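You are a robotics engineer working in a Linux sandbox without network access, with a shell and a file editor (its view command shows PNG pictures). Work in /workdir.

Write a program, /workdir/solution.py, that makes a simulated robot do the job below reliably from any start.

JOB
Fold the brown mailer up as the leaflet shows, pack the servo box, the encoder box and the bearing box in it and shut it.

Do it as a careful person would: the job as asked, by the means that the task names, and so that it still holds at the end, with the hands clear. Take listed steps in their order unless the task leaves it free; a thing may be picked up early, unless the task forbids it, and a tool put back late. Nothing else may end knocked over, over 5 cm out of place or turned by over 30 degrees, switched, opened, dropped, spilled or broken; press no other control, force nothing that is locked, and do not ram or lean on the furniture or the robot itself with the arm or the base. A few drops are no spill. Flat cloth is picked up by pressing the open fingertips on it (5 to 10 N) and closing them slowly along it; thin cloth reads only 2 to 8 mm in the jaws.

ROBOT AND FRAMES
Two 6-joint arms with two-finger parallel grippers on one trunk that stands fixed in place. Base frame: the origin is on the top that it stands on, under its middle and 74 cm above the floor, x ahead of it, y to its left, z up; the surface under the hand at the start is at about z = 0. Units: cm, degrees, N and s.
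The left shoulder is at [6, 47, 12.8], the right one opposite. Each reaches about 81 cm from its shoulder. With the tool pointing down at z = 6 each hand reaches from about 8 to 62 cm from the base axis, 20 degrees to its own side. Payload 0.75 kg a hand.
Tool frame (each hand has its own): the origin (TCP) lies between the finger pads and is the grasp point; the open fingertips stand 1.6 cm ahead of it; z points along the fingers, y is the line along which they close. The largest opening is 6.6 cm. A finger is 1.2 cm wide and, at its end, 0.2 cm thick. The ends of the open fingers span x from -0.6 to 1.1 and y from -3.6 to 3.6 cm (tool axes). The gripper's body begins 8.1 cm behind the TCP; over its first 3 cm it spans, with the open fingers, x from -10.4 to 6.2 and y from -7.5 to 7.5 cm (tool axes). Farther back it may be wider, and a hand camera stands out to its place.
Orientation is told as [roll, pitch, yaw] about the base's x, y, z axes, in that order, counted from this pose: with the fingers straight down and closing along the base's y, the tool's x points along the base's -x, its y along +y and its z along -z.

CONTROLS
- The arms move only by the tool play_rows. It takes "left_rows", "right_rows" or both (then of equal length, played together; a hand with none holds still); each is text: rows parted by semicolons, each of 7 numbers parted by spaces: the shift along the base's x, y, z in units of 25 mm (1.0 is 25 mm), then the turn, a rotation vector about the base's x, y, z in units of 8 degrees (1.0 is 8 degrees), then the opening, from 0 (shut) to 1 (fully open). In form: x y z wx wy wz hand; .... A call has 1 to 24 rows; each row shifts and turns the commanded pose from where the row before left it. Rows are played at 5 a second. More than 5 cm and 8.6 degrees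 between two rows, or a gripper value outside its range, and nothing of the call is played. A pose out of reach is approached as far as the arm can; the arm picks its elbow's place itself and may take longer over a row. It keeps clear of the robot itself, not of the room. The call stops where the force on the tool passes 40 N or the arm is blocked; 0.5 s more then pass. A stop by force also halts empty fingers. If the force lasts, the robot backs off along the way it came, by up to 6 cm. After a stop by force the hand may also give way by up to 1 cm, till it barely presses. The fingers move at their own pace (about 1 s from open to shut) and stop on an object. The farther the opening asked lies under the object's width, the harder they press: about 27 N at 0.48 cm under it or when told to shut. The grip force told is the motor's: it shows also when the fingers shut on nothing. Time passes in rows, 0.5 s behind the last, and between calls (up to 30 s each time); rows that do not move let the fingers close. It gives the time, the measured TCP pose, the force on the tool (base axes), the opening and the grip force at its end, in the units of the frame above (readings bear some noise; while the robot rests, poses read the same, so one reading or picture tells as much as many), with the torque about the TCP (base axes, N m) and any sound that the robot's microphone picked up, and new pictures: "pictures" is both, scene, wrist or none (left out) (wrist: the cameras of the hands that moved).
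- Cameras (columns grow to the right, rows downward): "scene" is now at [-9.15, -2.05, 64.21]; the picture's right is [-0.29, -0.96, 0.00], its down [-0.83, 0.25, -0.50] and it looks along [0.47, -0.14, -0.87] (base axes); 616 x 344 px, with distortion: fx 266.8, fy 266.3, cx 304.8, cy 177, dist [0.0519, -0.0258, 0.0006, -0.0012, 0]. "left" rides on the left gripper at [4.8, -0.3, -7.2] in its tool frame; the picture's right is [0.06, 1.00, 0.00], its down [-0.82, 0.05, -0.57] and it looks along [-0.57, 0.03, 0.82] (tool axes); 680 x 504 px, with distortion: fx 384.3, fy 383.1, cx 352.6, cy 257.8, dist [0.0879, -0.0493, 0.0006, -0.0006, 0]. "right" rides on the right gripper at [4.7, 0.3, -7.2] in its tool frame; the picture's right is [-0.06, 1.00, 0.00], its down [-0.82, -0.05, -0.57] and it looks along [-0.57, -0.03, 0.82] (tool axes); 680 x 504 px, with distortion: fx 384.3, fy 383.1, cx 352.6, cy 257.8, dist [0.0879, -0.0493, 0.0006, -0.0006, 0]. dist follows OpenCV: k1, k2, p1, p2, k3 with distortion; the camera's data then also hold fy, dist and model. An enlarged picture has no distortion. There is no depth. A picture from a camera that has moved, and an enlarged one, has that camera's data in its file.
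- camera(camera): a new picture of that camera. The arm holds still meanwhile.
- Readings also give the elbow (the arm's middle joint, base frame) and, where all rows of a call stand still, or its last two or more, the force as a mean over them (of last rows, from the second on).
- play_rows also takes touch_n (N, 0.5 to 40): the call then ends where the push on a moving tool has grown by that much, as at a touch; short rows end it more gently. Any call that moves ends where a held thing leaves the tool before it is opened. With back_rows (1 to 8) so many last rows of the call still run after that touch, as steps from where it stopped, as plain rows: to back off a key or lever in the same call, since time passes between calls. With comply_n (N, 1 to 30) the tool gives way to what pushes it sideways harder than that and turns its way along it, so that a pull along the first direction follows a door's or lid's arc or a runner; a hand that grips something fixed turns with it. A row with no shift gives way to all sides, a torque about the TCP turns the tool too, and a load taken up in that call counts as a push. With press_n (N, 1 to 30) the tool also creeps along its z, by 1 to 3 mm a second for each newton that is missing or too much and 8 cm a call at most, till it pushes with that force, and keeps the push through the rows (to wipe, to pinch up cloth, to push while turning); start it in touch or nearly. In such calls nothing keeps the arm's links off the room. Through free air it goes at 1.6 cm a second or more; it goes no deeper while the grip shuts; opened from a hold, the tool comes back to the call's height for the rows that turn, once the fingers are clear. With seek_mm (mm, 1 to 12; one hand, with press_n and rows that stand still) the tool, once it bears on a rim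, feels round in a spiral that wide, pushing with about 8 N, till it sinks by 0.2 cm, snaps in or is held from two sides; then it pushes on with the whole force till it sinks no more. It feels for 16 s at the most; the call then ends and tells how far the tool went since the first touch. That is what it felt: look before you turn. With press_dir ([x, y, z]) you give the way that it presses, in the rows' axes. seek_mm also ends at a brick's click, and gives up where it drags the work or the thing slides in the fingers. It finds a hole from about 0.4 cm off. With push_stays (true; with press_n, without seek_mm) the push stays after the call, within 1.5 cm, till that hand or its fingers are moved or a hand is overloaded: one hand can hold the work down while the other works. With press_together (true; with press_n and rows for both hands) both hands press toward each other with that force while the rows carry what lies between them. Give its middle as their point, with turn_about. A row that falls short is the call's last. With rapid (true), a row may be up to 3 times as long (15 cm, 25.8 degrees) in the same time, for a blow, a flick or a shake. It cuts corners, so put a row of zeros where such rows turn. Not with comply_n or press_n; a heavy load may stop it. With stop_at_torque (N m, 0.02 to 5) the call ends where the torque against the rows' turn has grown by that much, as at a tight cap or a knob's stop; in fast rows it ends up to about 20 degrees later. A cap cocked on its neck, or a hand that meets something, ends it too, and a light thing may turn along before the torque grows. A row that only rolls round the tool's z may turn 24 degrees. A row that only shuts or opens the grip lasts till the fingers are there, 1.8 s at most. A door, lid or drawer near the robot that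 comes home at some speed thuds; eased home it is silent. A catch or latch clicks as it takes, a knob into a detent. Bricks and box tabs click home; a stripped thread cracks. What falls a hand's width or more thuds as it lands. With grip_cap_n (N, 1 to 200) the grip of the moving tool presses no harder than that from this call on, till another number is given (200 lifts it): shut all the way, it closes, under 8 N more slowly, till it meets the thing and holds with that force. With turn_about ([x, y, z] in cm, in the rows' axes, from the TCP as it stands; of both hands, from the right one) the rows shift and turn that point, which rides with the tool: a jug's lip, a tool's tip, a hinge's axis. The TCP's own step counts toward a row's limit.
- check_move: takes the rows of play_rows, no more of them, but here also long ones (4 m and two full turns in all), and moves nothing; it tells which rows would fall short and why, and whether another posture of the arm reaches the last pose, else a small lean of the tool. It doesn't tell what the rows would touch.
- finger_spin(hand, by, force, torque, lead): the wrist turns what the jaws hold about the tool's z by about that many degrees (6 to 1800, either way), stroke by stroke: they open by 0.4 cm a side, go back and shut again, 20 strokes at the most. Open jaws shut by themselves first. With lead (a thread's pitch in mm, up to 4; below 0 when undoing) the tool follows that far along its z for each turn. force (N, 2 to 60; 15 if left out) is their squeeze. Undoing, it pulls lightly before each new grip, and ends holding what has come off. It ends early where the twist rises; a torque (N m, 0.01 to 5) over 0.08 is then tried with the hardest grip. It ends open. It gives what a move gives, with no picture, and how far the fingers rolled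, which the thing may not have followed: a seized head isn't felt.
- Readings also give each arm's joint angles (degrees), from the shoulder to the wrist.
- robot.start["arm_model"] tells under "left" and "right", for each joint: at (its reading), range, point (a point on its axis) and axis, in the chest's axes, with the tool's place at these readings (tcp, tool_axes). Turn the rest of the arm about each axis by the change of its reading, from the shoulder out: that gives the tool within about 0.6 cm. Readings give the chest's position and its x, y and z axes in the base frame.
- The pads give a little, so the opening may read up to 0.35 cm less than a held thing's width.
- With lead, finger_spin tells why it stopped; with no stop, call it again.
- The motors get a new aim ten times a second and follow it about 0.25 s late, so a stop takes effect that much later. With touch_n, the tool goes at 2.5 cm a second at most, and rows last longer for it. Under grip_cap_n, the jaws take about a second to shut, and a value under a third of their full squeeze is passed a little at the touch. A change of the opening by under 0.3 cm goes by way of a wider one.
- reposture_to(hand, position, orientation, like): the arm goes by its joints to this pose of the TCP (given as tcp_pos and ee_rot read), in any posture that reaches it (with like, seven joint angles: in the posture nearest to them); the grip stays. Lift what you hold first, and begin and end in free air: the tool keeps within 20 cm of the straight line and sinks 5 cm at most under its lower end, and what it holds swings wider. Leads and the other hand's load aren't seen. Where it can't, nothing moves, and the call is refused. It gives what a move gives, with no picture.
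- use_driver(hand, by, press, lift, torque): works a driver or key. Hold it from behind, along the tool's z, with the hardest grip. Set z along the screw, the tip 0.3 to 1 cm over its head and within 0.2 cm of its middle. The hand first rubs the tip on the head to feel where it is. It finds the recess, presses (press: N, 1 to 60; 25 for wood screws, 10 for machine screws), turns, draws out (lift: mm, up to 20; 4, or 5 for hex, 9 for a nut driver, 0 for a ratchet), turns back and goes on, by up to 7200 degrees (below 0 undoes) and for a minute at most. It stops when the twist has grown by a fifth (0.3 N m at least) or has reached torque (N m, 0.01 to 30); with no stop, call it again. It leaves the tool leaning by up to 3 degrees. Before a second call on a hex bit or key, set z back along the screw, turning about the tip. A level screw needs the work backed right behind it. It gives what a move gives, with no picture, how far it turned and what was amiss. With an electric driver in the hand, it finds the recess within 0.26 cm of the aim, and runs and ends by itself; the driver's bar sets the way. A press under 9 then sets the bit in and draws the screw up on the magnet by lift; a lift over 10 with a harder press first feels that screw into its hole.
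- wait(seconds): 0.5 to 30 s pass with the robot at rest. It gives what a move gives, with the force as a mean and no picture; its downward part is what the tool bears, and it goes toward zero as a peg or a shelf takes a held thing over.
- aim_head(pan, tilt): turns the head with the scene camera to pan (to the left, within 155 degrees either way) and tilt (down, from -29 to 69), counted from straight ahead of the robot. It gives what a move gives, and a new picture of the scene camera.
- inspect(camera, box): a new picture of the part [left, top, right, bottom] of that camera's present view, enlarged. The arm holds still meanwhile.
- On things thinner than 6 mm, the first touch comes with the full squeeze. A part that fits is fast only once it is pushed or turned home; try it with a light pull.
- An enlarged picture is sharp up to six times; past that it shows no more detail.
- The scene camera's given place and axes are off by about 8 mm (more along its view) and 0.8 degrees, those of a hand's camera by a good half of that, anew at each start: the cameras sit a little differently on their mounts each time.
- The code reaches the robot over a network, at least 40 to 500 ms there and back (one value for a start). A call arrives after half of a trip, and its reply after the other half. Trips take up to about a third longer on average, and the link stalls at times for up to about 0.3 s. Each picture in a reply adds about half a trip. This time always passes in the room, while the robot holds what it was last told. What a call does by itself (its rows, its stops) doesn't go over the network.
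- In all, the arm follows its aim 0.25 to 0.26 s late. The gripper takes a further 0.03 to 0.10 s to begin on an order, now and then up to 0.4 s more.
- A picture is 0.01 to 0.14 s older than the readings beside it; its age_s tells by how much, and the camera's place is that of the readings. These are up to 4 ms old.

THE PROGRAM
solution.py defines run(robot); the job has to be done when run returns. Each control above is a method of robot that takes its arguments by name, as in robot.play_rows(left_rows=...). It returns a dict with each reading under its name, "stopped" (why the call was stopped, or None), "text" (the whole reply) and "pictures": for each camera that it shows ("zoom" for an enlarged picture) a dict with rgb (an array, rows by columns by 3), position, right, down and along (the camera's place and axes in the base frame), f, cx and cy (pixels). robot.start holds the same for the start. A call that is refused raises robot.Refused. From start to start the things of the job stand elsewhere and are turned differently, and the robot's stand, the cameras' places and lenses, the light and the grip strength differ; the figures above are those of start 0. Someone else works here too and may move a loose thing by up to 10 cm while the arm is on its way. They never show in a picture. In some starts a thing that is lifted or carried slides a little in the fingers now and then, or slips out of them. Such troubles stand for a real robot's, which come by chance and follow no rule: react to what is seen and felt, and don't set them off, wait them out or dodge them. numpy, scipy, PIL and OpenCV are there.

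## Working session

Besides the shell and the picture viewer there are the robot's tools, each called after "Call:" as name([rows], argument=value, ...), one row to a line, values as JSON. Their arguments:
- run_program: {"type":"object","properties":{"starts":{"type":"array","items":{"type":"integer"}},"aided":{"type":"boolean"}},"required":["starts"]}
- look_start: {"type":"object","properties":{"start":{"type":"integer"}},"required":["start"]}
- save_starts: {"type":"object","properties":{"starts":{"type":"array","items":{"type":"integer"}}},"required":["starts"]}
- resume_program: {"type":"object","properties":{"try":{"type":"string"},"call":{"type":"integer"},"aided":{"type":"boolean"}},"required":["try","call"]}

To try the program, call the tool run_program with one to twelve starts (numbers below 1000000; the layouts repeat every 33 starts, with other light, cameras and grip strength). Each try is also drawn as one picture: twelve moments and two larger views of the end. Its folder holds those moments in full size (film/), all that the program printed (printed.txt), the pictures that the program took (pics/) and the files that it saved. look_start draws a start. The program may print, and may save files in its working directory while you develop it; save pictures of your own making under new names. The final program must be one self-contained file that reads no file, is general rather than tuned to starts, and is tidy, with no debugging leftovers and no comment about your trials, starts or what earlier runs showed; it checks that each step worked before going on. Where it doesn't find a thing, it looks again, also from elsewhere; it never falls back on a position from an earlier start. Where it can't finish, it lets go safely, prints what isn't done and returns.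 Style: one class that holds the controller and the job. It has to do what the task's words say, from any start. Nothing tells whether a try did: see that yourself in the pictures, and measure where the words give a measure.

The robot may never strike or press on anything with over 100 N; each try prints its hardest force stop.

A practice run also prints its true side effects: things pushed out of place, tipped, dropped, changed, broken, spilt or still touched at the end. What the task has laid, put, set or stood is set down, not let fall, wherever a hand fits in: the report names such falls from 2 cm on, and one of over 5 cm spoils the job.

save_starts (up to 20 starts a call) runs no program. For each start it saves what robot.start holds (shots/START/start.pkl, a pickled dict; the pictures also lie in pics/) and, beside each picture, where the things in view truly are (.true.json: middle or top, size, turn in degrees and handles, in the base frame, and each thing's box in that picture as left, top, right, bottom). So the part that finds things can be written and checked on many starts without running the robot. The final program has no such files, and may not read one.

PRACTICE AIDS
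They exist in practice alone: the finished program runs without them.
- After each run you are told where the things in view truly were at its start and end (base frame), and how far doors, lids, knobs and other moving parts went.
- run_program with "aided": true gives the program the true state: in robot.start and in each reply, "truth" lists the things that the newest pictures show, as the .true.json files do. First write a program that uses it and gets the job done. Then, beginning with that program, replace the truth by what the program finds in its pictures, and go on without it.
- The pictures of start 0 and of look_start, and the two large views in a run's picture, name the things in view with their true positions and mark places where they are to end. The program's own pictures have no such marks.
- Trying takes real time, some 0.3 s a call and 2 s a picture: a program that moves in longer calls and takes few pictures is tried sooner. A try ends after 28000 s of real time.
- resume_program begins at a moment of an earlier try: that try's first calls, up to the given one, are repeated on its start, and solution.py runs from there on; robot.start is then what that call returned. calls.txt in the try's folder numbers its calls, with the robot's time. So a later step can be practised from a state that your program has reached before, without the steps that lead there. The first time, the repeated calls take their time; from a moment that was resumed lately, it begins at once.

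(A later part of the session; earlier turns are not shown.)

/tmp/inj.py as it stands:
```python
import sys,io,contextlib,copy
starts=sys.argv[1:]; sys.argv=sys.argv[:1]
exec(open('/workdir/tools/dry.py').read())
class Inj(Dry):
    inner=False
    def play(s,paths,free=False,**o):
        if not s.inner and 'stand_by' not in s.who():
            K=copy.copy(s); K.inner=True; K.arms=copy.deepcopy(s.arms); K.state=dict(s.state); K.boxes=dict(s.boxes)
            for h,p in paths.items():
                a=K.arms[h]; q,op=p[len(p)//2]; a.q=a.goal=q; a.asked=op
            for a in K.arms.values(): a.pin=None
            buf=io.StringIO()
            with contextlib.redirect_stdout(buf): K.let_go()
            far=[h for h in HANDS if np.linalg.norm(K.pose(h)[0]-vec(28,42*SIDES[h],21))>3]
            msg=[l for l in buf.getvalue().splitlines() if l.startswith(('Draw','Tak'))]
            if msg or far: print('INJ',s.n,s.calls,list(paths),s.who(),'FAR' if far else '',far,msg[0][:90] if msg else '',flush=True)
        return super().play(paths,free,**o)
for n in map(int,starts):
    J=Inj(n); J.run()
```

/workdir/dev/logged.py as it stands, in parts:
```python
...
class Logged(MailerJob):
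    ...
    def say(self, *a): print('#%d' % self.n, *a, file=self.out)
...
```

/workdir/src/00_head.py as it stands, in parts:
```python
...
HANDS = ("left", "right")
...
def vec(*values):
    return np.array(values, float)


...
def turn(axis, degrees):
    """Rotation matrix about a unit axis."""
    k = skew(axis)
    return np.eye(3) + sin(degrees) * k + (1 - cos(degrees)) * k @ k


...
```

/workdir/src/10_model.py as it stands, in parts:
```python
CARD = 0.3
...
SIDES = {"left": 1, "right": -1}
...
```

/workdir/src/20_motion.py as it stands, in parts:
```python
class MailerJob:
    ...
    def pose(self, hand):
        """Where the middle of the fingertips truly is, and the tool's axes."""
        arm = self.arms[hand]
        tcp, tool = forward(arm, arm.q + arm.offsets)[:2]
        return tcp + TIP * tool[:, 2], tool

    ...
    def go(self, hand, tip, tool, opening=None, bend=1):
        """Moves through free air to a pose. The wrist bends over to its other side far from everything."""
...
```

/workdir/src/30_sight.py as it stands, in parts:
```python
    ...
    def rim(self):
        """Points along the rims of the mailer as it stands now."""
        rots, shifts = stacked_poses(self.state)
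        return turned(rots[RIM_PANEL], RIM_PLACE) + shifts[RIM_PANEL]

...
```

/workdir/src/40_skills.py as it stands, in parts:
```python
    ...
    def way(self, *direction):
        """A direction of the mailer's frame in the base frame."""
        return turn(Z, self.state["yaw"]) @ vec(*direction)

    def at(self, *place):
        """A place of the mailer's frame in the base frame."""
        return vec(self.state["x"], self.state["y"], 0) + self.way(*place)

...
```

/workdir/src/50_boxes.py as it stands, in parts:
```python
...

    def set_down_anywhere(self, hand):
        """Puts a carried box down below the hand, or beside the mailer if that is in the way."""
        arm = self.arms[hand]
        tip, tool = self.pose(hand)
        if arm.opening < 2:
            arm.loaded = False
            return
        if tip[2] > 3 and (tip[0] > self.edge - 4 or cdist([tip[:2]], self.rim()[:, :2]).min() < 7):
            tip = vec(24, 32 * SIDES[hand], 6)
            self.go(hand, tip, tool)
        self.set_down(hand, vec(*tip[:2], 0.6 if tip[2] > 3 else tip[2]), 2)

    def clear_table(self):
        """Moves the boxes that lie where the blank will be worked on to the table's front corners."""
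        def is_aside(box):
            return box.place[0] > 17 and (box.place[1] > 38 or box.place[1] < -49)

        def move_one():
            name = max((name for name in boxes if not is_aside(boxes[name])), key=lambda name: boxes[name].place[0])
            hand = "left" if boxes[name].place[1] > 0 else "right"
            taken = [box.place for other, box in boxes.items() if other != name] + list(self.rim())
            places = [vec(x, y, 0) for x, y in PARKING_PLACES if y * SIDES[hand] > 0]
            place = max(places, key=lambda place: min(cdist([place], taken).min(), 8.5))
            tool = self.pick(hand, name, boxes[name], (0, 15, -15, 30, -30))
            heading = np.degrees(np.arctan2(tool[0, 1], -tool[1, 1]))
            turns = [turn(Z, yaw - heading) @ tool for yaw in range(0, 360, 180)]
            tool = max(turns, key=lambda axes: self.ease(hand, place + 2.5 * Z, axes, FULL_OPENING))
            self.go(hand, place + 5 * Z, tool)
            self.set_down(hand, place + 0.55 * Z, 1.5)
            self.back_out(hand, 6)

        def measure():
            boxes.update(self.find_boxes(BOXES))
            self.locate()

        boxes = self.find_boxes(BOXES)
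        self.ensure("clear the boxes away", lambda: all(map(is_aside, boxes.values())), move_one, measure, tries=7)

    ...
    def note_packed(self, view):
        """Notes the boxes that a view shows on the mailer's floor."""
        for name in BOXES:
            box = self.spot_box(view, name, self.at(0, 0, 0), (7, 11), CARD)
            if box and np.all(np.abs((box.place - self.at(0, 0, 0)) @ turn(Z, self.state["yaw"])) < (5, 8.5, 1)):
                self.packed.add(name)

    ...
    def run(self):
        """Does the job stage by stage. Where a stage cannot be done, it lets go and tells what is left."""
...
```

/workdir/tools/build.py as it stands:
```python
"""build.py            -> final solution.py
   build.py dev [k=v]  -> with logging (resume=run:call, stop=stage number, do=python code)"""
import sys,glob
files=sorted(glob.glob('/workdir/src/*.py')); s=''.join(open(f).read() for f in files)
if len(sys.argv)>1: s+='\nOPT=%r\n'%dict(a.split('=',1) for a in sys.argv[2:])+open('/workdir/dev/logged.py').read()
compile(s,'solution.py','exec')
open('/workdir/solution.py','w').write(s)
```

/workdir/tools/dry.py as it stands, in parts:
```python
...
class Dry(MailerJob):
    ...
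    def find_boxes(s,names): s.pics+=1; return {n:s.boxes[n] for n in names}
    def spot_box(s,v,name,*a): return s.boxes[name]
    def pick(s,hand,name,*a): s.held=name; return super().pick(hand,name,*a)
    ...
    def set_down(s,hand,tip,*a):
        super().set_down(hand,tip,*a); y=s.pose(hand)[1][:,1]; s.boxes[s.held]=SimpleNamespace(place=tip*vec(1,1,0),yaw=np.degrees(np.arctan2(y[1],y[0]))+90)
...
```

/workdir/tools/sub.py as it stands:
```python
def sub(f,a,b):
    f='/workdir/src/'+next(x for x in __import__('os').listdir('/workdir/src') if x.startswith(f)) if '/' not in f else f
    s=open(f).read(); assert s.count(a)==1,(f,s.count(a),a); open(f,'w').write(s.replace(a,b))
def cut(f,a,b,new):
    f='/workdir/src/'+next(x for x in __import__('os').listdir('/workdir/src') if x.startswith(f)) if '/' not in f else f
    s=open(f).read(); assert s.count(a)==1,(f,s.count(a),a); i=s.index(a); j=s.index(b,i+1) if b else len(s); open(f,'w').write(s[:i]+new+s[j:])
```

```bash
cd /workdir && cat > /tmp/e8.py <<'EOF'
exec(open('/workdir/tools/sub.py').read())
cut('50','''    def set_down_anywhere(self, hand):''','''    def clear_table''','''    def set_down_anywhere(self, hand):
        """Puts a carried box down below the hand, or farther off if the table ends there or card is in the way."""
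        arm = self.arms[hand]
        tip, tool = self.pose(hand)
        if arm.opening < 2:
            arm.loaded = False
            return
        height = 0.55
        if self.over_floor(tip, (2.5, 7)):
            height += CARD
        elif tip[2] > 3 and (tip[0] > self.edge - 4 or cdist([tip[:2]], self.rim()[:, :2]).min() < 7):
            tip = vec(24, 32 * SIDES[hand], 6)
            self.go(hand, tip, tool)
        self.set_down(hand, vec(*tip[:2], height), 0.8)

    def over_floor(self, place, half):
        """Whether a place lies over the middle of the mailer's floor, within a half length and width."""
        return np.all(np.abs((place - self.at(0, 0, 0)) @ turn(Z, self.state["yaw"]))[:2] < half)

''')
sub('50','''            if box and np.all(np.abs((box.place - self.at(0, 0, 0)) @ turn(Z, self.state["yaw"])) < (5, 8.5, 1)):''','''            if box and self.over_floor(box.place, (5, 8.5)):''')
sub('/workdir/tools/dry.py','def spot_box(s,v,name,*a):','def spot_box(s,v,name,*a,**k):')
EOF
python3 /tmp/e8.py; sed -i "s/if not s.inner and 'stand_by' not in s.who():/if not s.inner and 'stand_by' not in s.who() and (s.calls>int(os.environ.get('FROM',0)) or any(a.loaded for a in s.arms.values())):/" /tmp/inj.py
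(FROM=350 python3 /tmp/inj.py 11 15 > /tmp/inj11.txt 2>&1 &) ; FROM=350 timeout 560 python3 /tmp/inj.py 1 7 > /tmp/inj1.txt 2>&1; sleep 15; grep -h "INJ\|Stopp\|folded, p\|Error" /tmp/inj1.txt /tmp/inj11.txt | cut -c1-200
```

```text
The mailer is folded, packed and shut.
The mailer is folded, packed and shut.
The mailer is folded, packed and shut.
The mailer is folded, packed and shut.
```

```bash
cd /workdir && cat > /tmp/drop.py <<'EOF'
def install(d):
    real = d.robot; rng = np.random.default_rng(int(abs(real.start['left_tcp_pos'][0] * 100 + real.start['right_tcp_pos'][1] * 1000)))
    todo = {('go', 'move_one'): 0, ('go', 'stow'): int(rng.integers(0, 2)), ('stow', '<lambda>'): int(rng.integers(0, 3))}
    class Robot:
        def __getattr__(self, k): return getattr(real, k)
        def play_rows(self, **a):
            hand = next((h for h in HANDS if d.arms[h].loaded and h + '_rows' in a), None)
            names = [f.function for f in _ins.stack(0)[1:14] if f.function not in ('call', 'play', 'move')]
            while names[0] == '<lambda>': names.pop(0)
            key = tuple(names[:2])
            if hand and key in todo:
                todo[key] -= 1
                if todo[key] == -1:
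                    rows = a[hand + '_rows'].split(';'); k = max(1, int(len(rows) * rng.uniform(.2, .9)))
                    real.play_rows(**{hand + '_rows': ';'.join(rows[:k])})
                    r = real.play_rows(**{hand + '_rows': ';'.join(['0 0 0 0 0 0 0.9'] * 2 + ['0 0 0 0 0 0 0'] * 2)})
                    d.say('DROP', key, k, len(rows), r[hand + '_tcp_pos'])
                    return dict(r, stopped='stopped in row %d (%s hand): the held thing left the tool' % (k, hand))
            return real.play_rows(**a)
    d.robot = Robot()
install(d); d.run()
EOF
python3 tools/build.py dev do=/tmp/drop.py; rm -rf old/src6; cp -r src old/src6
```

```text
(no output)
```

Call:
run_program(starts=[67,68,70,71,78,84], aided=true)

```text
start 67: the program ran to its end; ended at 899 s after 385 calls; force stops 0; side effects: none; picture: runs/069_start67/film.png
truly, at the start (base frame, cm): brown mailer middle [19.6, -4.1, 0.2], turned 90.0 degrees; servo box middle [28.1, -50.8, 0.9], turned 49.0 degrees; brown mailer inside top [19.2, -4.2, 0.3], turned 90.0 degrees; encoder box middle [31.8, 18.3, 0.8], turned 112.0 degrees; bearing box middle [1.8, 20.1, 0.8], turned 39.0 degrees; brown mailer right front ear middle [29.6, 9.4, 0.2], turned to -0.0 degrees (shut 90.0, open 0.0); brown mailer front wall middle [29.8, -4.1, 0.2], turned to 0.0 degrees (shut 90.0, open 0.0); brown mailer right outer wall middle [19.4, 10.4, 0.2], turned to -0.0 degrees (shut 90.0, open 0.0); brown mailer left front ear middle [29.8, -17.6, 0.2], turned to -0.0 degrees (shut 90.0, open 0.0); brown mailer right wall top middle [19.4, 14.3, 0.2], turned to 0.0 degrees (shut 90.0, open 0.0); brown mailer right inner wall middle [19.4, 18.3, 0.2], turned to 0.0 degrees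 (shut 90.0, open 0.0); brown mailer left wall top middle [19.7, -22.6, 0.2], turned to 0.0 degrees (shut 90.0, open 0.0); brown mailer left inner wall middle [19.7, -26.6, 0.2], turned to 0.0 degrees (shut 90.0, open 0.0); brown mailer left outer wall middle [19.7, -18.6, 0.2], turned to 0.0 degrees (shut 90.0, open 0.0); brown mailer right back ear middle [9.3, 9.3, 0.2], turned to 0.0 degrees (shut 90.0, open 0.0); brown mailer back wall middle [9.2, -4.2, 0.2], turned to -0.0 degrees (shut 90.0, open 0.0)
truly, at the end (base frame, cm): brown mailer middle [34.4, 11.1, 0.2], turned 114.0 degrees; servo box middle [28.1, -50.8, 0.9], turned 49.0 degrees; brown mailer inside top [34.0, 10.9, 0.3], turned 114.0 degrees; encoder box middle [28.3, 51.7, 0.8], turned 179.0 degrees; bearing box middle [28.1, 42.3, 0.8], turned -1.0 degrees; brown mailer right lid wing middle [23.8, 20.0, 14.0], turned to 0.1 degrees (shut 90.0, open 0.0); brown mailer right inner wall middle [25.2, 31.5, 0.2], turned to 0.6 degrees (shut 90.0, open 0.0); brown mailer right wall top middle [26.8, 27.9, 0.2], turned to 0.6 degrees (shut 90.0, open 0.0); brown mailer right front ear middle [33.9, 22.5, 4.1], turned to 88.4 degrees (shut 90.0, open 0.0); brown mailer right outer wall middle [28.4, 24.3, 0.2], turned to 0.0 degrees (shut 90.0, open 0.0); brown mailer right back ear middle [26.9, 19.2, 3.6], turned to 90.6 degrees (shut 90.0, open 0.0); brown mailer tuck flap middle [29.4, 8.8, 23.7], turned to -0.0 degrees (shut 90.0, open 0.0); brown mailer lid middle [28.9, 8.6, 13.9], turned to 1.2 degrees (shut 90.0, open 0.0); brown mailer front wall middle [40.9, 14.0, 3.7], turned to 81.1 degrees (shut 90.0, open 0.0); brown mailer back wall middle [28.4, 8.4, 3.8], turned to 92.0 degrees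 (shut 90.0, open 0.0); brown mailer left inner wall middle [43.6, -9.4, 0.2], turned to -0.1 degrees (shut 90.0, open 0.0)
truly, parts that move: brown mailer right front ear turns from 90 (shut) to 0 (open) degrees: -0 at the start, -61.9 to 149.2 on the way, 88.4 at the end; brown mailer front wall turns from 90 (shut) to 0 (open) degrees: 0 at the start, -1.9 to 157.4 on the way, 81.1 at the end; brown mailer right outer wall turns from 90 (shut) to 0 (open) degrees: -0 at the start, -1 to 1.1 on the way, 0 at the end; brown mailer left front ear turns from 90 (shut) to 0 (open) degrees: -0 at the start, -61.9 to 138.5 on the way, 81.1 at the end; brown mailer right wall top turns from 90 (shut) to 0 (open) degrees: 0 at the start, 0 to 1.3 on the way, 0.6 at the end; brown mailer right inner wall turns from 90 (shut) to 0 (open) degrees: 0 at the start, 0 to 1 on the way, 0.6 at the end; brown mailer left wall top turns from 90 (shut) to 0 (open) degrees: 0 at the start, -0.1 to 1.2 on the way, 0.5 at the end; brown mailer left inner wall turns from 90 (shut) to 0 (open) degrees: 0 at the start, -0.1 to 0 on the way, -0.1 at the end
Trying to clear the boxes away: the box has slipped from the fingers.
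Trying to set the walls upright: the front wall is not between the fingers.
Trying to set the walls upright: the right hand cannot reach [43.  10.8 11.8].
Trying to set the walls upright: the right hand cannot reach [42.9 10.8 11.8].
Stopped, could not set the walls upright. Not done: locking the side walls, folding the lid's flaps, packing the boxes, shutting the lid.

start 68: the program ran to its end; ended at 1121 s after 513 calls; force stops 7, the hardest at 51 N; side effects: none; picture: runs/069_start68/film.png
truly, at the start (base frame, cm): brown mailer middle [22.1, -9.5, 0.2], turned 90.0 degrees; servo box middle [24.7, -49.2, 0.9], turned -103.0 degrees; brown mailer inside top [21.7, -9.5, 0.3], turned 90.0 degrees; encoder box middle [10.1, 16.5, 0.8], turned -176.0 degrees; bearing box middle [30.8, 25.7, 0.8], turned 0.0 degrees; brown mailer right front ear middle [32.4, 4.0, 0.2], turned to -0.0 degrees (shut 90.0, open 0.0); brown mailer right outer wall middle [22.2, 5.0, 0.2], turned to -0.0 degrees (shut 90.0, open 0.0); brown mailer right wall top middle [22.2, 9.0, 0.2], turned to 0.0 degrees (shut 90.0, open 0.0); brown mailer right inner wall middle [22.3, 12.9, 0.2], turned to 0.0 degrees (shut 90.0, open 0.0); brown mailer front wall middle [32.4, -9.5, 0.2], turned to 0.0 degrees (shut 90.0, open 0.0); brown mailer right back ear middle [12.0, 4.1, 0.2], turned to 0.0 degrees (shut 90.0, open 0.0); brown mailer left front ear middle [32.2, -23.0, 0.2], turned to -0.0 degrees (shut 90.0, open 0.0); brown mailer left wall top middle [22.0, -28.0, 0.2], turned to 0.0 degrees (shut 90.0, open 0.0); brown mailer left inner wall middle [22.0, -31.9, 0.2], turned to 0.0 degrees (shut 90.0, open 0.0); brown mailer left outer wall middle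 [22.0, -24.0, 0.2], turned to 0.0 degrees (shut 90.0, open 0.0); brown mailer back wall middle [11.8, -9.4, 0.2], turned to -0.0 degrees (shut 90.0, open 0.0)
truly, at the end (base frame, cm): brown mailer middle [35.1, 0.4, 0.2], turned 93.0 degrees; servo box middle [24.7, -49.2, 0.9], turned -103.0 degrees; encoder box middle [27.9, 52.1, 0.8], turned -180.0 degrees; bearing box middle [33.0, 40.5, 0.8], turned 0.0 degrees; brown mailer right inner wall middle [34.1, 22.8, 0.2], turned to 0.4 degrees (shut 90.0, open 0.0); brown mailer left lid wing middle [29.1, -12.3, 14.0], turned to 0.4 degrees (shut 90.0, open 0.0); brown mailer right lid wing middle [27.8, 12.6, 14.0], turned to -0.7 degrees (shut 90.0, open 0.0); brown mailer left inner wall middle [35.8, -13.4, 9.7], turned to 4.7 degrees (shut 90.0, open 0.0); brown mailer left wall top middle [35.9, -14.9, 6.1], turned to 58.1 degrees (shut 90.0, open 0.0); brown mailer right wall top middle [34.3, 18.9, 0.2], turned to 0.6 degrees (shut 90.0, open 0.0); brown mailer right outer wall middle [34.4, 14.9, 0.2], turned to 0.0 degrees (shut 90.0, open 0.0); brown mailer left outer wall middle [35.8, -12.7, 3.0], turned to 50.2 degrees (shut 90.0, open 0.0); brown mailer right back ear middle [31.0, 10.6, 3.7], turned to 92.0 degrees (shut 90.0, open 0.0); brown mailer right front ear middle [38.3, 11.2, 3.7], turned to 88.8 degrees (shut 90.0, open 0.0); brown mailer left front ear middle [39.3, -9.8, 3.7], turned to 91.6 degrees (shut 90.0, open 0.0); brown mailer tuck flap middle [28.4, 0.1, 23.7], turned to -0.0 degrees (shut 90.0, open 0.0)
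truly, parts that move: brown mailer right front ear turns from 90 (shut) to 0 (open) degrees: -0 at the start, -69.2 to 149.1 on the way, 88.8 at the end; brown mailer right outer wall turns from 90 (shut) to 0 (open) degrees: -0 at the start, -0.9 to 1.7 on the way, 0 at the end; brown mailer right wall top turns from 90 (shut) to 0 (open) degrees: 0 at the start, 0 to 1.9 on the way, 0.6 at the end; brown mailer right inner wall turns from 90 (shut) to 0 (open) degrees: 0 at the start, 0 to 0.8 on the way, 0.4 at the end; brown mailer front wall turns from 90 (shut) to 0 (open) degrees: 0 at the start, -1.9 to 159.8 on the way, 89.1 at the end; brown mailer right back ear turns from 90 (shut) to 0 (open) degrees: 0 at the start, -64.1 to 154.4 on the way, 92 at the end; brown mailer left front ear turns from 90 (shut) to 0 (open) degrees: -0 at the start, -69.2 to 152.9 on the way, 91.6 at the end; brown mailer left wall top turns from 90 (shut) to 0 (open) degrees: 0 at the start, -0.1 to 100.2 on the way, 58.1 at the end
Trying to clear the boxes away: the box has slipped from the fingers.
Trying to lock the right side wall: stopped in row 3 (right hand): the force on the tool passed its limit at 51 N (the readings are from after the stop); the commanded pose is now the measured one.
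Trying to lock the right side wall: stopped in row 2 (right hand): the force on the tool passed its limit at 50 N (the readings are from after the stop); the commanded pose is now the measured one.
Trying to lock the right side wall: stopped in row 2 (right hand): the force on the tool passed its limit at 44 N (the readings are from after the stop); the commanded pose is now the measured one.
Trying to lock the right side wall: stopped in row 2 (right hand): the force on the tool passed its limit at 47 N (the readings are from after the stop); the commanded pose is now the measured one.
Trying to lock the right side wall: stopped in row 2 (right hand): the force on the tool passed its limit at 47 N (the readings are from after the stop); the commanded pose is now the measured one.
Trying to lock the right side wall: stopped in row 3 (right hand): the force on the tool passed its limit at 48 N (the readings are from after the stop); the commanded pose is now the measured one.
Trying to lock the right side wall: stopped in row 2 (right hand): the force on the tool passed its limit at 45 N (the readings are from after the stop); the commanded pose is now the measured one.
Stopped, could not lock the right side wall. Not done: locking the side walls, folding the lid's flaps, packing the boxes, shutting the lid.

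start 70: the program ran to its end; ended at 1446 s after 662 calls; force stops 0; side effects: boxed encoder was dropped, not set down; encoder box was let fall 6 cm into its place; picture: runs/069_start70/film.png
truly, at the start (base frame, cm): brown mailer middle [22.0, -3.1, 0.2], turned 85.0 degrees; servo box middle [19.5, -35.8, 0.9], turned -45.0 degrees; brown mailer inside top [21.6, -3.1, 0.3], turned 85.0 degrees; encoder box middle [18.9, 27.8, 0.8], turned 60.0 degrees; bearing box middle [26.8, 29.1, 0.8], turned -69.0 degrees; brown mailer front wall middle [32.2, -4.0, 0.2], turned to 0.0 degrees (shut 90.0, open 0.0); brown mailer left front ear middle [31.0, -17.4, 0.2], turned to -0.0 degrees (shut 90.0, open 0.0); brown mailer left outer wall middle [20.8, -17.6, 0.2], turned to 0.0 degrees (shut 90.0, open 0.0); brown mailer left wall top middle [20.4, -21.5, 0.2], turned to 0.0 degrees (shut 90.0, open 0.0); brown mailer right inner wall middle [23.9, 19.2, 0.2], turned to 0.0 degrees (shut 90.0, open 0.0); brown mailer right wall top middle [23.5, 15.3, 0.2], turned to 0.0 degrees (shut 90.0, open 0.0); brown mailer right front ear middle [33.2, 9.5, 0.2], turned to -0.0 degrees (shut 90.0, open 0.0); brown mailer right outer wall middle [23.2, 11.3, 0.2], turned to -0.0 degrees (shut 90.0, open 0.0); brown mailer left inner wall middle [20.1, -25.4, 0.2], turned to 0.0 degrees (shut 90.0, open 0.0); brown mailer back wall middle [11.7, -2.2, 0.2], turned to -0.0 degrees (shut 90.0, open 0.0); brown mailer left back ear middle [10.7, -15.7, 0.2], turned to 0.0 degrees (shut 90.0, open 0.0)
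truly, at the end (base frame, cm): brown mailer middle [24.0, -3.0, 0.2], turned 90.0 degrees; servo box middle [24.7, -8.2, 1.2], turned -1.0 degrees; brown mailer inside top [23.6, -3.0, 0.3], turned 90.0 degrees; encoder box middle [28.6, 3.1, 3.8], turned 14.0 degrees; bearing box middle [24.9, 2.6, 1.1], turned 0.0 degrees; brown mailer left wall top middle [24.1, -13.6, 7.5], turned to 81.8 degrees (shut 90.0, open 0.0); brown mailer left outer wall middle [24.1, -13.9, 3.8], turned to 89.7 degrees (shut 90.0, open 0.0); brown mailer left inner wall middle [24.1, -13.2, 4.0], turned to 97.6 degrees (shut 90.0, open 0.0); brown mailer left lid wing middle [24.1, -12.6, 4.7], turned to 91.9 degrees (shut 90.0, open 0.0); brown mailer right wall top middle [24.0, 7.5, 7.5], turned to 82.1 degrees (shut 90.0, open 0.0); brown mailer right outer wall middle [24.0, 7.8, 3.8], turned to 89.7 degrees (shut 90.0, open 0.0); brown mailer right inner wall middle [24.0, 7.1, 3.9], turned to 97.3 degrees (shut 90.0, open 0.0); brown mailer right lid wing middle [24.1, 6.5, 4.7], turned to 92.3 degrees (shut 90.0, open 0.0); brown mailer lid middle [24.0, -3.0, 7.5], turned to 88.9 degrees (shut 90.0, open 0.0); brown mailer front wall middle [30.8, -3.0, 3.8], turned to 88.5 degrees (shut 90.0, open 0.0); brown mailer back wall middle [17.5, -3.1, 3.8], turned to 91.0 degrees (shut 90.0, open 0.0)
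truly, parts that move: brown mailer front wall turns from 90 (shut) to 0 (open) degrees: 0 at the start, -1.7 to 159.6 on the way, 88.5 at the end; brown mailer left front ear turns from 90 (shut) to 0 (open) degrees: -0 at the start, -68.6 to 141 on the way, 89.6 at the end; brown mailer left outer wall turns from 90 (shut) to 0 (open) degrees: 0 at the start, -0.2 to 90.8 on the way, 89.7 at the end; brown mailer left wall top turns from 90 (shut) to 0 (open) degrees: 0 at the start, 0 to 96.3 on the way, 81.8 at the end; brown mailer right inner wall turns from 90 (shut) to 0 (open) degrees: 0 at the start, 0 to 109.9 on the way, 97.3 at the end; brown mailer right wall top turns from 90 (shut) to 0 (open) degrees: 0 at the start, 0 to 99.4 on the way, 82.1 at the end; brown mailer right front ear turns from 90 (shut) to 0 (open) degrees: -0 at the start, -68.6 to 149.2 on the way, 89.6 at the end; brown mailer right outer wall turns from 90 (shut) to 0 (open) degrees: -0 at the start, -1.9 to 90.2 on the way, 89.7 at the end
Trying to clear the boxes away: the box has slipped from the fingers.
Trying to pack the encoder box: the box has slipped from the fingers.
Trying to pack the encoder box: the box has slipped from the fingers.
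The mailer is folded, packed and shut.

start 71: the program ran to its end; ended at 1405 s after 672 calls; force stops 0; side effects: boxed bearing was dropped, not set down; bearing box was let fall 10 cm into its place; picture: runs/069_start71/film.png
truly, at the start (base frame, cm): brown mailer middle [27.7, -6.7, 0.2], turned 103.0 degrees; servo box middle [21.3, -42.9, 0.9], turned 14.0 degrees; brown mailer inside top [27.3, -6.8, 0.3], turned 103.0 degrees; encoder box middle [32.6, 23.6, 0.8], turned -113.0 degrees; bearing box middle [18.4, 30.7, 0.8], turned 174.0 degrees; brown mailer right front ear middle [34.6, 8.7, 0.2], turned to -0.0 degrees (shut 90.0, open 0.0); brown mailer left front ear middle [40.6, -17.6, 0.2], turned to -0.0 degrees (shut 90.0, open 0.0); brown mailer left outer wall middle [30.9, -20.9, 0.2], turned to 0.0 degrees (shut 90.0, open 0.0); brown mailer left wall top middle [31.8, -24.8, 0.2], turned to 0.0 degrees (shut 90.0, open 0.0); brown mailer left inner wall middle [32.7, -28.6, 0.2], turned to 0.0 degrees (shut 90.0, open 0.0); brown mailer right outer wall middle [24.4, 7.4, 0.2], turned to -0.0 degrees (shut 90.0, open 0.0); brown mailer right wall top middle [23.5, 11.3, 0.2], turned to 0.0 degrees (shut 90.0, open 0.0); brown mailer right inner wall middle [22.7, 15.1, 0.2], turned to 0.0 degrees (shut 90.0, open 0.0); brown mailer front wall middle [37.7, -4.4, 0.2], turned to 0.0 degrees (shut 90.0, open 0.0); brown mailer left back ear middle [20.8, -22.2, 0.2], turned to 0.0 degrees (shut 90.0, open 0.0); brown mailer right back ear middle [14.7, 4.2, 0.2], turned to 0.0 degrees (shut 90.0, open 0.0)
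truly, at the end (base frame, cm): brown mailer middle [26.8, -0.3, 0.2], turned 85.0 degrees; servo box middle [27.0, -5.8, 1.2], turned -5.0 degrees; brown mailer inside top [26.4, -0.3, 0.3], turned 85.0 degrees; encoder box middle [27.3, -0.3, 1.1], turned 176.0 degrees; bearing box middle [29.8, 12.2, 0.8], turned 175.0 degrees; brown mailer right lid wing middle [23.9, 9.5, 14.0], turned to 92.5 degrees (shut 90.0, open 0.0); brown mailer left lid wing middle [22.3, -9.7, 14.0], turned to 89.8 degrees (shut 90.0, open 0.0); brown mailer right wall top middle [27.6, 10.2, 7.5], turned to 85.1 degrees (shut 90.0, open 0.0); brown mailer left wall top middle [25.9, -10.8, 7.5], turned to 84.3 degrees (shut 90.0, open 0.0); brown mailer left front ear middle [29.9, -11.1, 4.0], turned to 89.6 degrees (shut 90.0, open 0.0); brown mailer left outer wall middle [25.9, -11.1, 3.8], turned to 89.7 degrees (shut 90.0, open 0.0); brown mailer right outer wall middle [27.6, 10.5, 3.8], turned to 89.6 degrees (shut 90.0, open 0.0); brown mailer left inner wall middle [25.9, -10.4, 3.9], turned to 95.1 degrees (shut 90.0, open 0.0); brown mailer right inner wall middle [27.6, 9.8, 3.9], turned to 94.3 degrees (shut 90.0, open 0.0); brown mailer right front ear middle [31.6, 9.8, 4.0], turned to 89.6 degrees (shut 90.0, open 0.0); brown mailer tuck flap middle [23.5, 0.0, 21.8], turned to 63.9 degrees (shut 90.0, open 0.0)
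truly, parts that move: brown mailer right front ear turns from 90 (shut) to 0 (open) degrees: -0 at the start, -65.1 to 147 on the way, 89.6 at the end; brown mailer left front ear turns from 90 (shut) to 0 (open) degrees: -0 at the start, -65.1 to 153.7 on the way, 89.6 at the end; brown mailer left outer wall turns from 90 (shut) to 0 (open) degrees: 0 at the start, -0.1 to 90.4 on the way, 89.7 at the end; brown mailer left wall top turns from 90 (shut) to 0 (open) degrees: 0 at the start, -0.1 to 99.4 on the way, 84.3 at the end; brown mailer left inner wall turns from 90 (shut) to 0 (open) degrees: 0 at the start, -0.1 to 109.1 on the way, 95.1 at the end; brown mailer right outer wall turns from 90 (shut) to 0 (open) degrees: -0 at the start, -1.2 to 90.3 on the way, 89.6 at the end; brown mailer right wall top turns from 90 (shut) to 0 (open) degrees: 0 at the start, 0 to 99.6 on the way, 85.1 at the end; brown mailer right inner wall turns from 90 (shut) to 0 (open) degrees: 0 at the start, 0 to 109.8 on the way, 94.3 at the end
Trying to clear the boxes away: the box has slipped from the fingers.
Trying to pack the encoder box: the box has slipped from the fingers.
Trying to pack the bearing box: the box has slipped from the fingers.
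Trying to pack the bearing box: the bearing box is not between the fingers.
Trying to pack the bearing box: the bearing box is not between the fingers.
Trying to pack the bearing box: the bearing box is not between the fingers.
Stopped, could not pack the bearing box. Not done: packing the boxes, shutting the lid.

start 78: the program ran to its end; ended at 1525 s after 632 calls; force stops 0; side effects: boxed servo was dropped, not set down; servo box was let fall 9 cm into its place; picture: runs/069_start78/film.png
truly, at the start (base frame, cm): brown mailer middle [20.4, -1.0, 0.2], turned 108.0 degrees; servo box middle [33.0, -41.7, 0.9], turned -100.0 degrees; brown mailer inside top [20.0, -1.1, 0.3], turned 108.0 degrees; encoder box middle [15.7, 33.7, 0.8], turned 175.0 degrees; bearing box middle [27.2, 25.8, 0.8], turned -157.0 degrees; brown mailer left front ear middle [34.2, -10.7, 0.2], turned to -0.0 degrees (shut 90.0, open 0.0); brown mailer left wall top middle [26.0, -18.6, 0.2], turned to 0.0 degrees (shut 90.0, open 0.0); brown mailer left inner wall middle [27.2, -22.3, 0.2], turned to 0.0 degrees (shut 90.0, open 0.0); brown mailer left outer wall middle [24.8, -14.8, 0.2], turned to 0.0 degrees (shut 90.0, open 0.0); brown mailer right front ear middle [26.0, 15.0, 0.2], turned to -0.0 degrees (shut 90.0, open 0.0); brown mailer front wall middle [30.2, 2.2, 0.2], turned to 0.0 degrees (shut 90.0, open 0.0); brown mailer left back ear middle [14.8, -16.9, 0.2], turned to 0.0 degrees (shut 90.0, open 0.0); brown mailer right wall top middle [14.8, 16.7, 0.2], turned to 0.0 degrees (shut 90.0, open 0.0); brown mailer right inner wall middle [13.6, 20.4, 0.2], turned to 0.0 degrees (shut 90.0, open 0.0); brown mailer right outer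 wall middle [16.0, 12.9, 0.2], turned to -0.0 degrees (shut 90.0, open 0.0); brown mailer back wall middle [10.6, -4.1, 0.2], turned to -0.0 degrees (shut 90.0, open 0.0)
truly, at the end (base frame, cm): brown mailer middle [23.7, -2.4, 0.2], turned 91.0 degrees; servo box middle [24.8, -8.9, 1.2], turned 2.0 degrees; brown mailer inside top [23.3, -2.4, 0.3], turned 91.0 degrees; encoder box middle [24.6, -2.2, 1.1], turned -179.0 degrees; bearing box middle [24.6, 3.1, 1.1], turned 180.0 degrees; brown mailer left wall top middle [23.9, -13.0, 7.4], turned to 94.0 degrees (shut 90.0, open 0.0); brown mailer left outer wall middle [23.9, -13.3, 3.8], turned to 89.6 degrees (shut 90.0, open 0.0); brown mailer left inner wall middle [23.9, -12.6, 3.8], turned to 85.4 degrees (shut 90.0, open 0.0); brown mailer left lid wing middle [23.8, -12.1, 4.5], turned to 91.5 degrees (shut 90.0, open 0.0); brown mailer right wall top middle [23.5, 8.1, 7.5], turned to 83.8 degrees (shut 90.0, open 0.0); brown mailer right outer wall middle [23.5, 8.4, 3.8], turned to 89.7 degrees (shut 90.0, open 0.0); brown mailer right inner wall middle [23.5, 7.7, 3.9], turned to 95.6 degrees (shut 90.0, open 0.0); brown mailer right lid wing middle [23.5, 7.3, 4.5], turned to 89.8 degrees (shut 90.0, open 0.0); brown mailer lid middle [23.7, -2.4, 7.2], turned to 91.0 degrees (shut 90.0, open 0.0); brown mailer front wall middle [30.4, -2.3, 3.8], turned to 88.9 degrees (shut 90.0, open 0.0); brown mailer tuck flap middle [30.1, -2.3, 3.7], turned to 88.7 degrees (shut 90.0, open 0.0)
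truly, parts that move: brown mailer left front ear turns from 90 (shut) to 0 (open) degrees: -0 at the start, -56.3 to 141 on the way, 89.6 at the end; brown mailer left wall top turns from 90 (shut) to 0 (open) degrees: 0 at the start, 0 to 99.4 on the way, 94 at the end; brown mailer left inner wall turns from 90 (shut) to 0 (open) degrees: 0 at the start, -0.1 to 109.3 on the way, 85.4 at the end; brown mailer left outer wall turns from 90 (shut) to 0 (open) degrees: 0 at the start, -0.1 to 90.3 on the way, 89.6 at the end; brown mailer right front ear turns from 90 (shut) to 0 (open) degrees: -0 at the start, -56.3 to 150.9 on the way, 89.6 at the end; brown mailer front wall turns from 90 (shut) to 0 (open) degrees: 0 at the start, -1.7 to 155.7 on the way, 88.9 at the end; brown mailer left back ear turns from 90 (shut) to 0 (open) degrees: 0 at the start, -61.9 to 155.4 on the way, 89.6 at the end; brown mailer right wall top turns from 90 (shut) to 0 (open) degrees: 0 at the start, 0 to 99.2 on the way, 83.8 at the end
Trying to clear the boxes away: the box has slipped from the fingers.
Trying to pack the servo box: the box has slipped from the fingers.
Trying to pack the encoder box: the box has slipped from the fingers.
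The mailer is folded, packed and shut.

start 84: the program ran to its end; ended at 1491 s after 624 calls; force stops 0; side effects: none; picture: runs/069_start84/film.png
truly, at the start (base frame, cm): brown mailer middle [21.1, -5.9, 0.2], turned 108.0 degrees; servo box middle [21.4, -45.8, 0.9], turned -12.0 degrees; brown mailer inside top [20.7, -6.0, 0.3], turned 108.0 degrees; encoder box middle [22.3, 29.8, 0.8], turned 150.0 degrees; bearing box middle [3.5, 23.1, 0.8], turned -82.0 degrees; brown mailer right front ear middle [26.6, 10.1, 0.2], turned to -0.0 degrees (shut 90.0, open 0.0); brown mailer left outer wall middle [25.6, -19.7, 0.2], turned to 0.0 degrees (shut 90.0, open 0.0); brown mailer left wall top middle [26.8, -23.4, 0.2], turned to 0.0 degrees (shut 90.0, open 0.0); brown mailer left front ear middle [34.9, -15.6, 0.2], turned to -0.0 degrees (shut 90.0, open 0.0); brown mailer left inner wall middle [28.0, -27.2, 0.2], turned to 0.0 degrees (shut 90.0, open 0.0); brown mailer front wall middle [30.9, -2.7, 0.2], turned to 0.0 degrees (shut 90.0, open 0.0); brown mailer left back ear middle [15.6, -21.8, 0.2], turned to 0.0 degrees (shut 90.0, open 0.0); brown mailer right outer wall middle [16.6, 7.9, 0.2], turned to -0.0 degrees (shut 90.0, open 0.0); brown mailer right wall top middle [15.4, 11.7, 0.2], turned to 0.0 degrees (shut 90.0, open 0.0); brown mailer right inner wall middle [14.2, 15.5, 0.2], turned to 0.0 degrees (shut 90.0, open 0.0); brown mailer back wall middle [11.3, -9.0, 0.2], turned to -0.0 degrees (shut 90.0, open 0.0)
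truly, at the end (base frame, cm): brown mailer middle [24.2, -3.0, 0.2], turned 90.0 degrees; servo box middle [24.8, -8.5, 1.2], turned -1.0 degrees; brown mailer inside top [23.8, -3.0, 0.3], turned 90.0 degrees; encoder box middle [29.5, 7.7, 8.4], turned 179.0 degrees; bearing box middle [27.9, 52.3, 0.8], turned 0.0 degrees; brown mailer left lid wing middle [20.3, -12.7, 14.0], turned to 90.4 degrees (shut 90.0, open 0.0); brown mailer left wall top middle [24.1, -13.5, 7.5], turned to 87.0 degrees (shut 90.0, open 0.0); brown mailer left outer wall middle [24.1, -13.8, 3.8], turned to 89.6 degrees (shut 90.0, open 0.0); brown mailer left inner wall middle [24.1, -13.1, 3.9], turned to 92.4 degrees (shut 90.0, open 0.0); brown mailer right lid wing middle [20.4, 6.6, 14.0], turned to 93.0 degrees (shut 90.0, open 0.0); brown mailer right wall top middle [24.2, 7.5, 7.5], turned to 85.6 degrees (shut 90.0, open 0.0); brown mailer right outer wall middle [24.2, 7.9, 3.8], turned to 89.6 degrees (shut 90.0, open 0.0); brown mailer right inner wall middle [24.2, 7.2, 3.9], turned to 93.8 degrees (shut 90.0, open 0.0); brown mailer tuck flap middle [20.6, -3.0, 21.9], turned to 63.3 degrees (shut 90.0, open 0.0); brown mailer lid middle [17.6, -3.0, 13.9], turned to -1.0 degrees (shut 90.0, open 0.0); brown mailer front wall middle [30.9, -3.0, 3.8], turned to 89.2 degrees (shut 90.0, open 0.0)
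truly, parts that move: brown mailer right front ear turns from 90 (shut) to 0 (open) degrees: -0 at the start, -65.6 to 152 on the way, 89.6 at the end; brown mailer left outer wall turns from 90 (shut) to 0 (open) degrees: 0 at the start, -0.1 to 90.3 on the way, 89.6 at the end; brown mailer left wall top turns from 90 (shut) to 0 (open) degrees: 0 at the start, -0.1 to 99.3 on the way, 87 at the end; brown mailer left front ear turns from 90 (shut) to 0 (open) degrees: -0 at the start, -65.6 to 138.2 on the way, 89.6 at the end; brown mailer left inner wall turns from 90 (shut) to 0 (open) degrees: 0 at the start, -0.1 to 109.3 on the way, 92.4 at the end; brown mailer front wall turns from 90 (shut) to 0 (open) degrees: 0 at the start, -2.1 to 158.5 on the way, 89.2 at the end; brown mailer left back ear turns from 90 (shut) to 0 (open) degrees: 0 at the start, -63.3 to 153.6 on the way, 89.6 at the end; brown mailer right outer wall turns from 90 (shut) to 0 (open) degrees: -0 at the start, -1.8 to 90.3 on the way, 89.6 at the end
Trying to clear the boxes away: the box has slipped from the fingers.
Trying to pack the encoder box: the box has slipped from the fingers.
Trying to pack the encoder box: the box has slipped from the fingers.
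Trying to pack the encoder box: the encoder box is no longer where it was.
Trying to pack the encoder box: the encoder box is no longer where it was.
Stopped, could not pack the encoder box. Not done: packing the boxes, shutting the lid.
```

```bash
cd /workdir; awk '/== 3/{p=1} p' runs/069_start67/trace.txt | cut -c1-190
```

```text
#244 == 3 fold_ears
#244 fold the left ears in t=526 real=762
#244 move the mailer t=526 real=762
#253    shift x=28.1 y=-15.4 yaw=-7  
#258    attempt x=31.1 y=-2.5 yaw=-3  
#265    has_moved x=31.1 y=-2.5 yaw=-3  
#268    measure_e x=31.1 y=-2.5 yaw=-3 back=84 front=91 LbackE=-27 LfrontE=-34  
#299    measure_e x=31.2 y=-2.3 yaw=-3 back=81 front=84 LbackE=89 LfrontE=86(-2)  
#299 fold the right ears in t=656 real=946
#299 move the mailer t=656 real=946
#308    shift x=31.4 y=-2.8 yaw=-3  
#313    attempt x=30.9 y=2.6 yaw=3  
#320    has_moved x=31.0 y=2.5 yaw=3  
#323    measure_e x=31.0 y=2.4 yaw=3 back=82 front=91 RbackE=-32 RfrontE=-34  
#351    measure_e x=31.8 y=2.4 yaw=6 back=71 front=82 RbackE=93 RfrontE=80 Rwing!61  
#351 == 4 raise_sides
#351 set the walls upright t=787 real=1126
#365 TROUBLE the front wall is not between the fingers ['square_walls', 'shift']
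#371    measure_e x=34.3 y=11.3 yaw=24 back=92 front=81 RbackE=91(-3) RfrontE=80 Rwing!61  
#371 set the walls upright t=838 real=1218
#371 TROUBLE the right hand cannot reach [43.  10.8 11.8] ['square_walls', 'shift', 'go', 'posture']
#376    measure_e x=34.3 y=11.2 yaw=24 back=92 front=82 RbackE=92(-2) RfrontE=78(-3) Rwing!61 sup 0.85 
#376 set the walls upright t=875 real=1246
#376 TROUBLE the right hand cannot reach [42.9 10.8 11.8] ['square_walls', 'shift', 'go', 'posture']
#382    measure_e x=34.3 y=11.3 yaw=24 back=92 front=81 RbackE=92(-3) RfrontE=78(-4) Rwing!61  
#384 END x=34 y=11 yaw=24 tilt=0 LfrontE=88 front=81 Louter=0 RfrontE=81 Ltop=1 Linner=1 Rtop=0 Rinner=-0 Router=0 LbackE=91 back=92 RbackE=95 Lwing=0 lid=1 tuck=-0 Rwing=61 real=1269 cpu=88
```

```bash
cd /workdir && awk '/== 3/{p=1} p' runs/069_start68/trace.txt | cut -c1-170 | head -36
```

```text
#237 == 3 fold_ears
#237 fold the left ears in t=505 real=737
#237 move the mailer t=505 real=737
#246    shift x=27.7(-0.4) y=-14.8(-0.3) yaw=-10  
#251    attempt x=31.1(-0.3) y=-2.7 yaw=-4  
#258    has_moved x=31.1(-0.3) y=-2.7(-0.3) yaw=-4  
#261    measure_e x=31.1(-0.3) y=-2.7(-0.3) yaw=-4 back=88 front=92(+2) LbackE=-29 LfrontE=-40  
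#290    measure_e x=31.1(-0.4) y=-2.5(-0.3) yaw=-3 back=82 front=85 LbackE=93 LfrontE=89  
#290 fold the right ears in t=634 real=923
#290 move the mailer t=634 real=923
#299    shift x=31.1(-0.3) y=-2.9 yaw=-4  
#304    attempt x=31.2(-0.4) y=2.4 yaw=3  
#311    has_moved x=31.3(-0.3) y=2.2(-0.3) yaw=3  
#314    measure_e x=31.3(-0.3) y=2.3 yaw=3 back=82 front=91 RbackE=-35 RfrontE=-39  
#343    measure_e x=31.4(-0.3) y=2.1(-0.3) yaw=3 back=80 front=84 RbackE=92 RfrontE=91  
#343 == 4 raise_sides
#343 set the walls upright t=763 real=1109
#358    shift x=31.5(-0.3) y=2.7(-0.3) yaw=3  
#365    measure_e x=34.2(-0.3) y=0.8 yaw=3 back=90 front=89 RbackE=92 RfrontE=91  
#365 lock the right side wall t=818 real=1179
#372    has_moved x=34.2(-0.4) y=0.7 yaw=3  
#380 STOP ['roll_side', 'attempt'] in row 3 (right hand): the force on the tool passed its limit at 51 N (the re
#380 TROUBLE stopped in row 3 (right hand): the force on the tool passed its limit at 51 N (the readings are from ['act', 'roll_side', 'move', 'play', 'call']
#389    measure_s x=34.1(-0.3) y=0.8 yaw=2 Router=50 Rtop=21(-22) Rinner=26(+24)  
#389 lock the right side wall t=870 real=1245
#396    has_moved x=34.2(-0.3) y=0.7(-0.3) yaw=2 Rtop!43 Rinner!1  
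#402 STOP ['roll_side', 'attempt'] in row 2 (right hand): the force on the tool passed its limit at 50 N (the re
#402 TROUBLE stopped in row 2 (right hand): the force on the tool passed its limit at 50 N (the readings are from ['act', 'roll_side', 'move', 'play', 'call']
#411    measure_s x=34.3(-0.3) y=0.7 yaw=2 Router=50 Rtop=33(-25) Rinner=28(+27)  
#411 lock the right side wall t=913 real=1297
#418    has_moved x=34.3(-0.4) y=0.6 yaw=2 Rtop!58 Rinner!2  
#422 STOP ['roll_side', 'attempt'] in row 2 (right hand): the force on the tool passed its limit at 44 N (the re
#422 TROUBLE stopped in row 2 (right hand): the force on the tool passed its limit at 44 N (the readings are from ['act', 'roll_side', 'move', 'play', 'call']
#431    measure_s x=34.4(-0.3) y=0.5(-0.3) yaw=2 Router=50 Rtop=35(-23) Rinner=31(+26)  
#431 lock the right side wall t=953 real=1344
#438    has_moved x=34.4(-0.3) y=0.5(-0.3) yaw=2 Rtop!58 Rinner!5  
```

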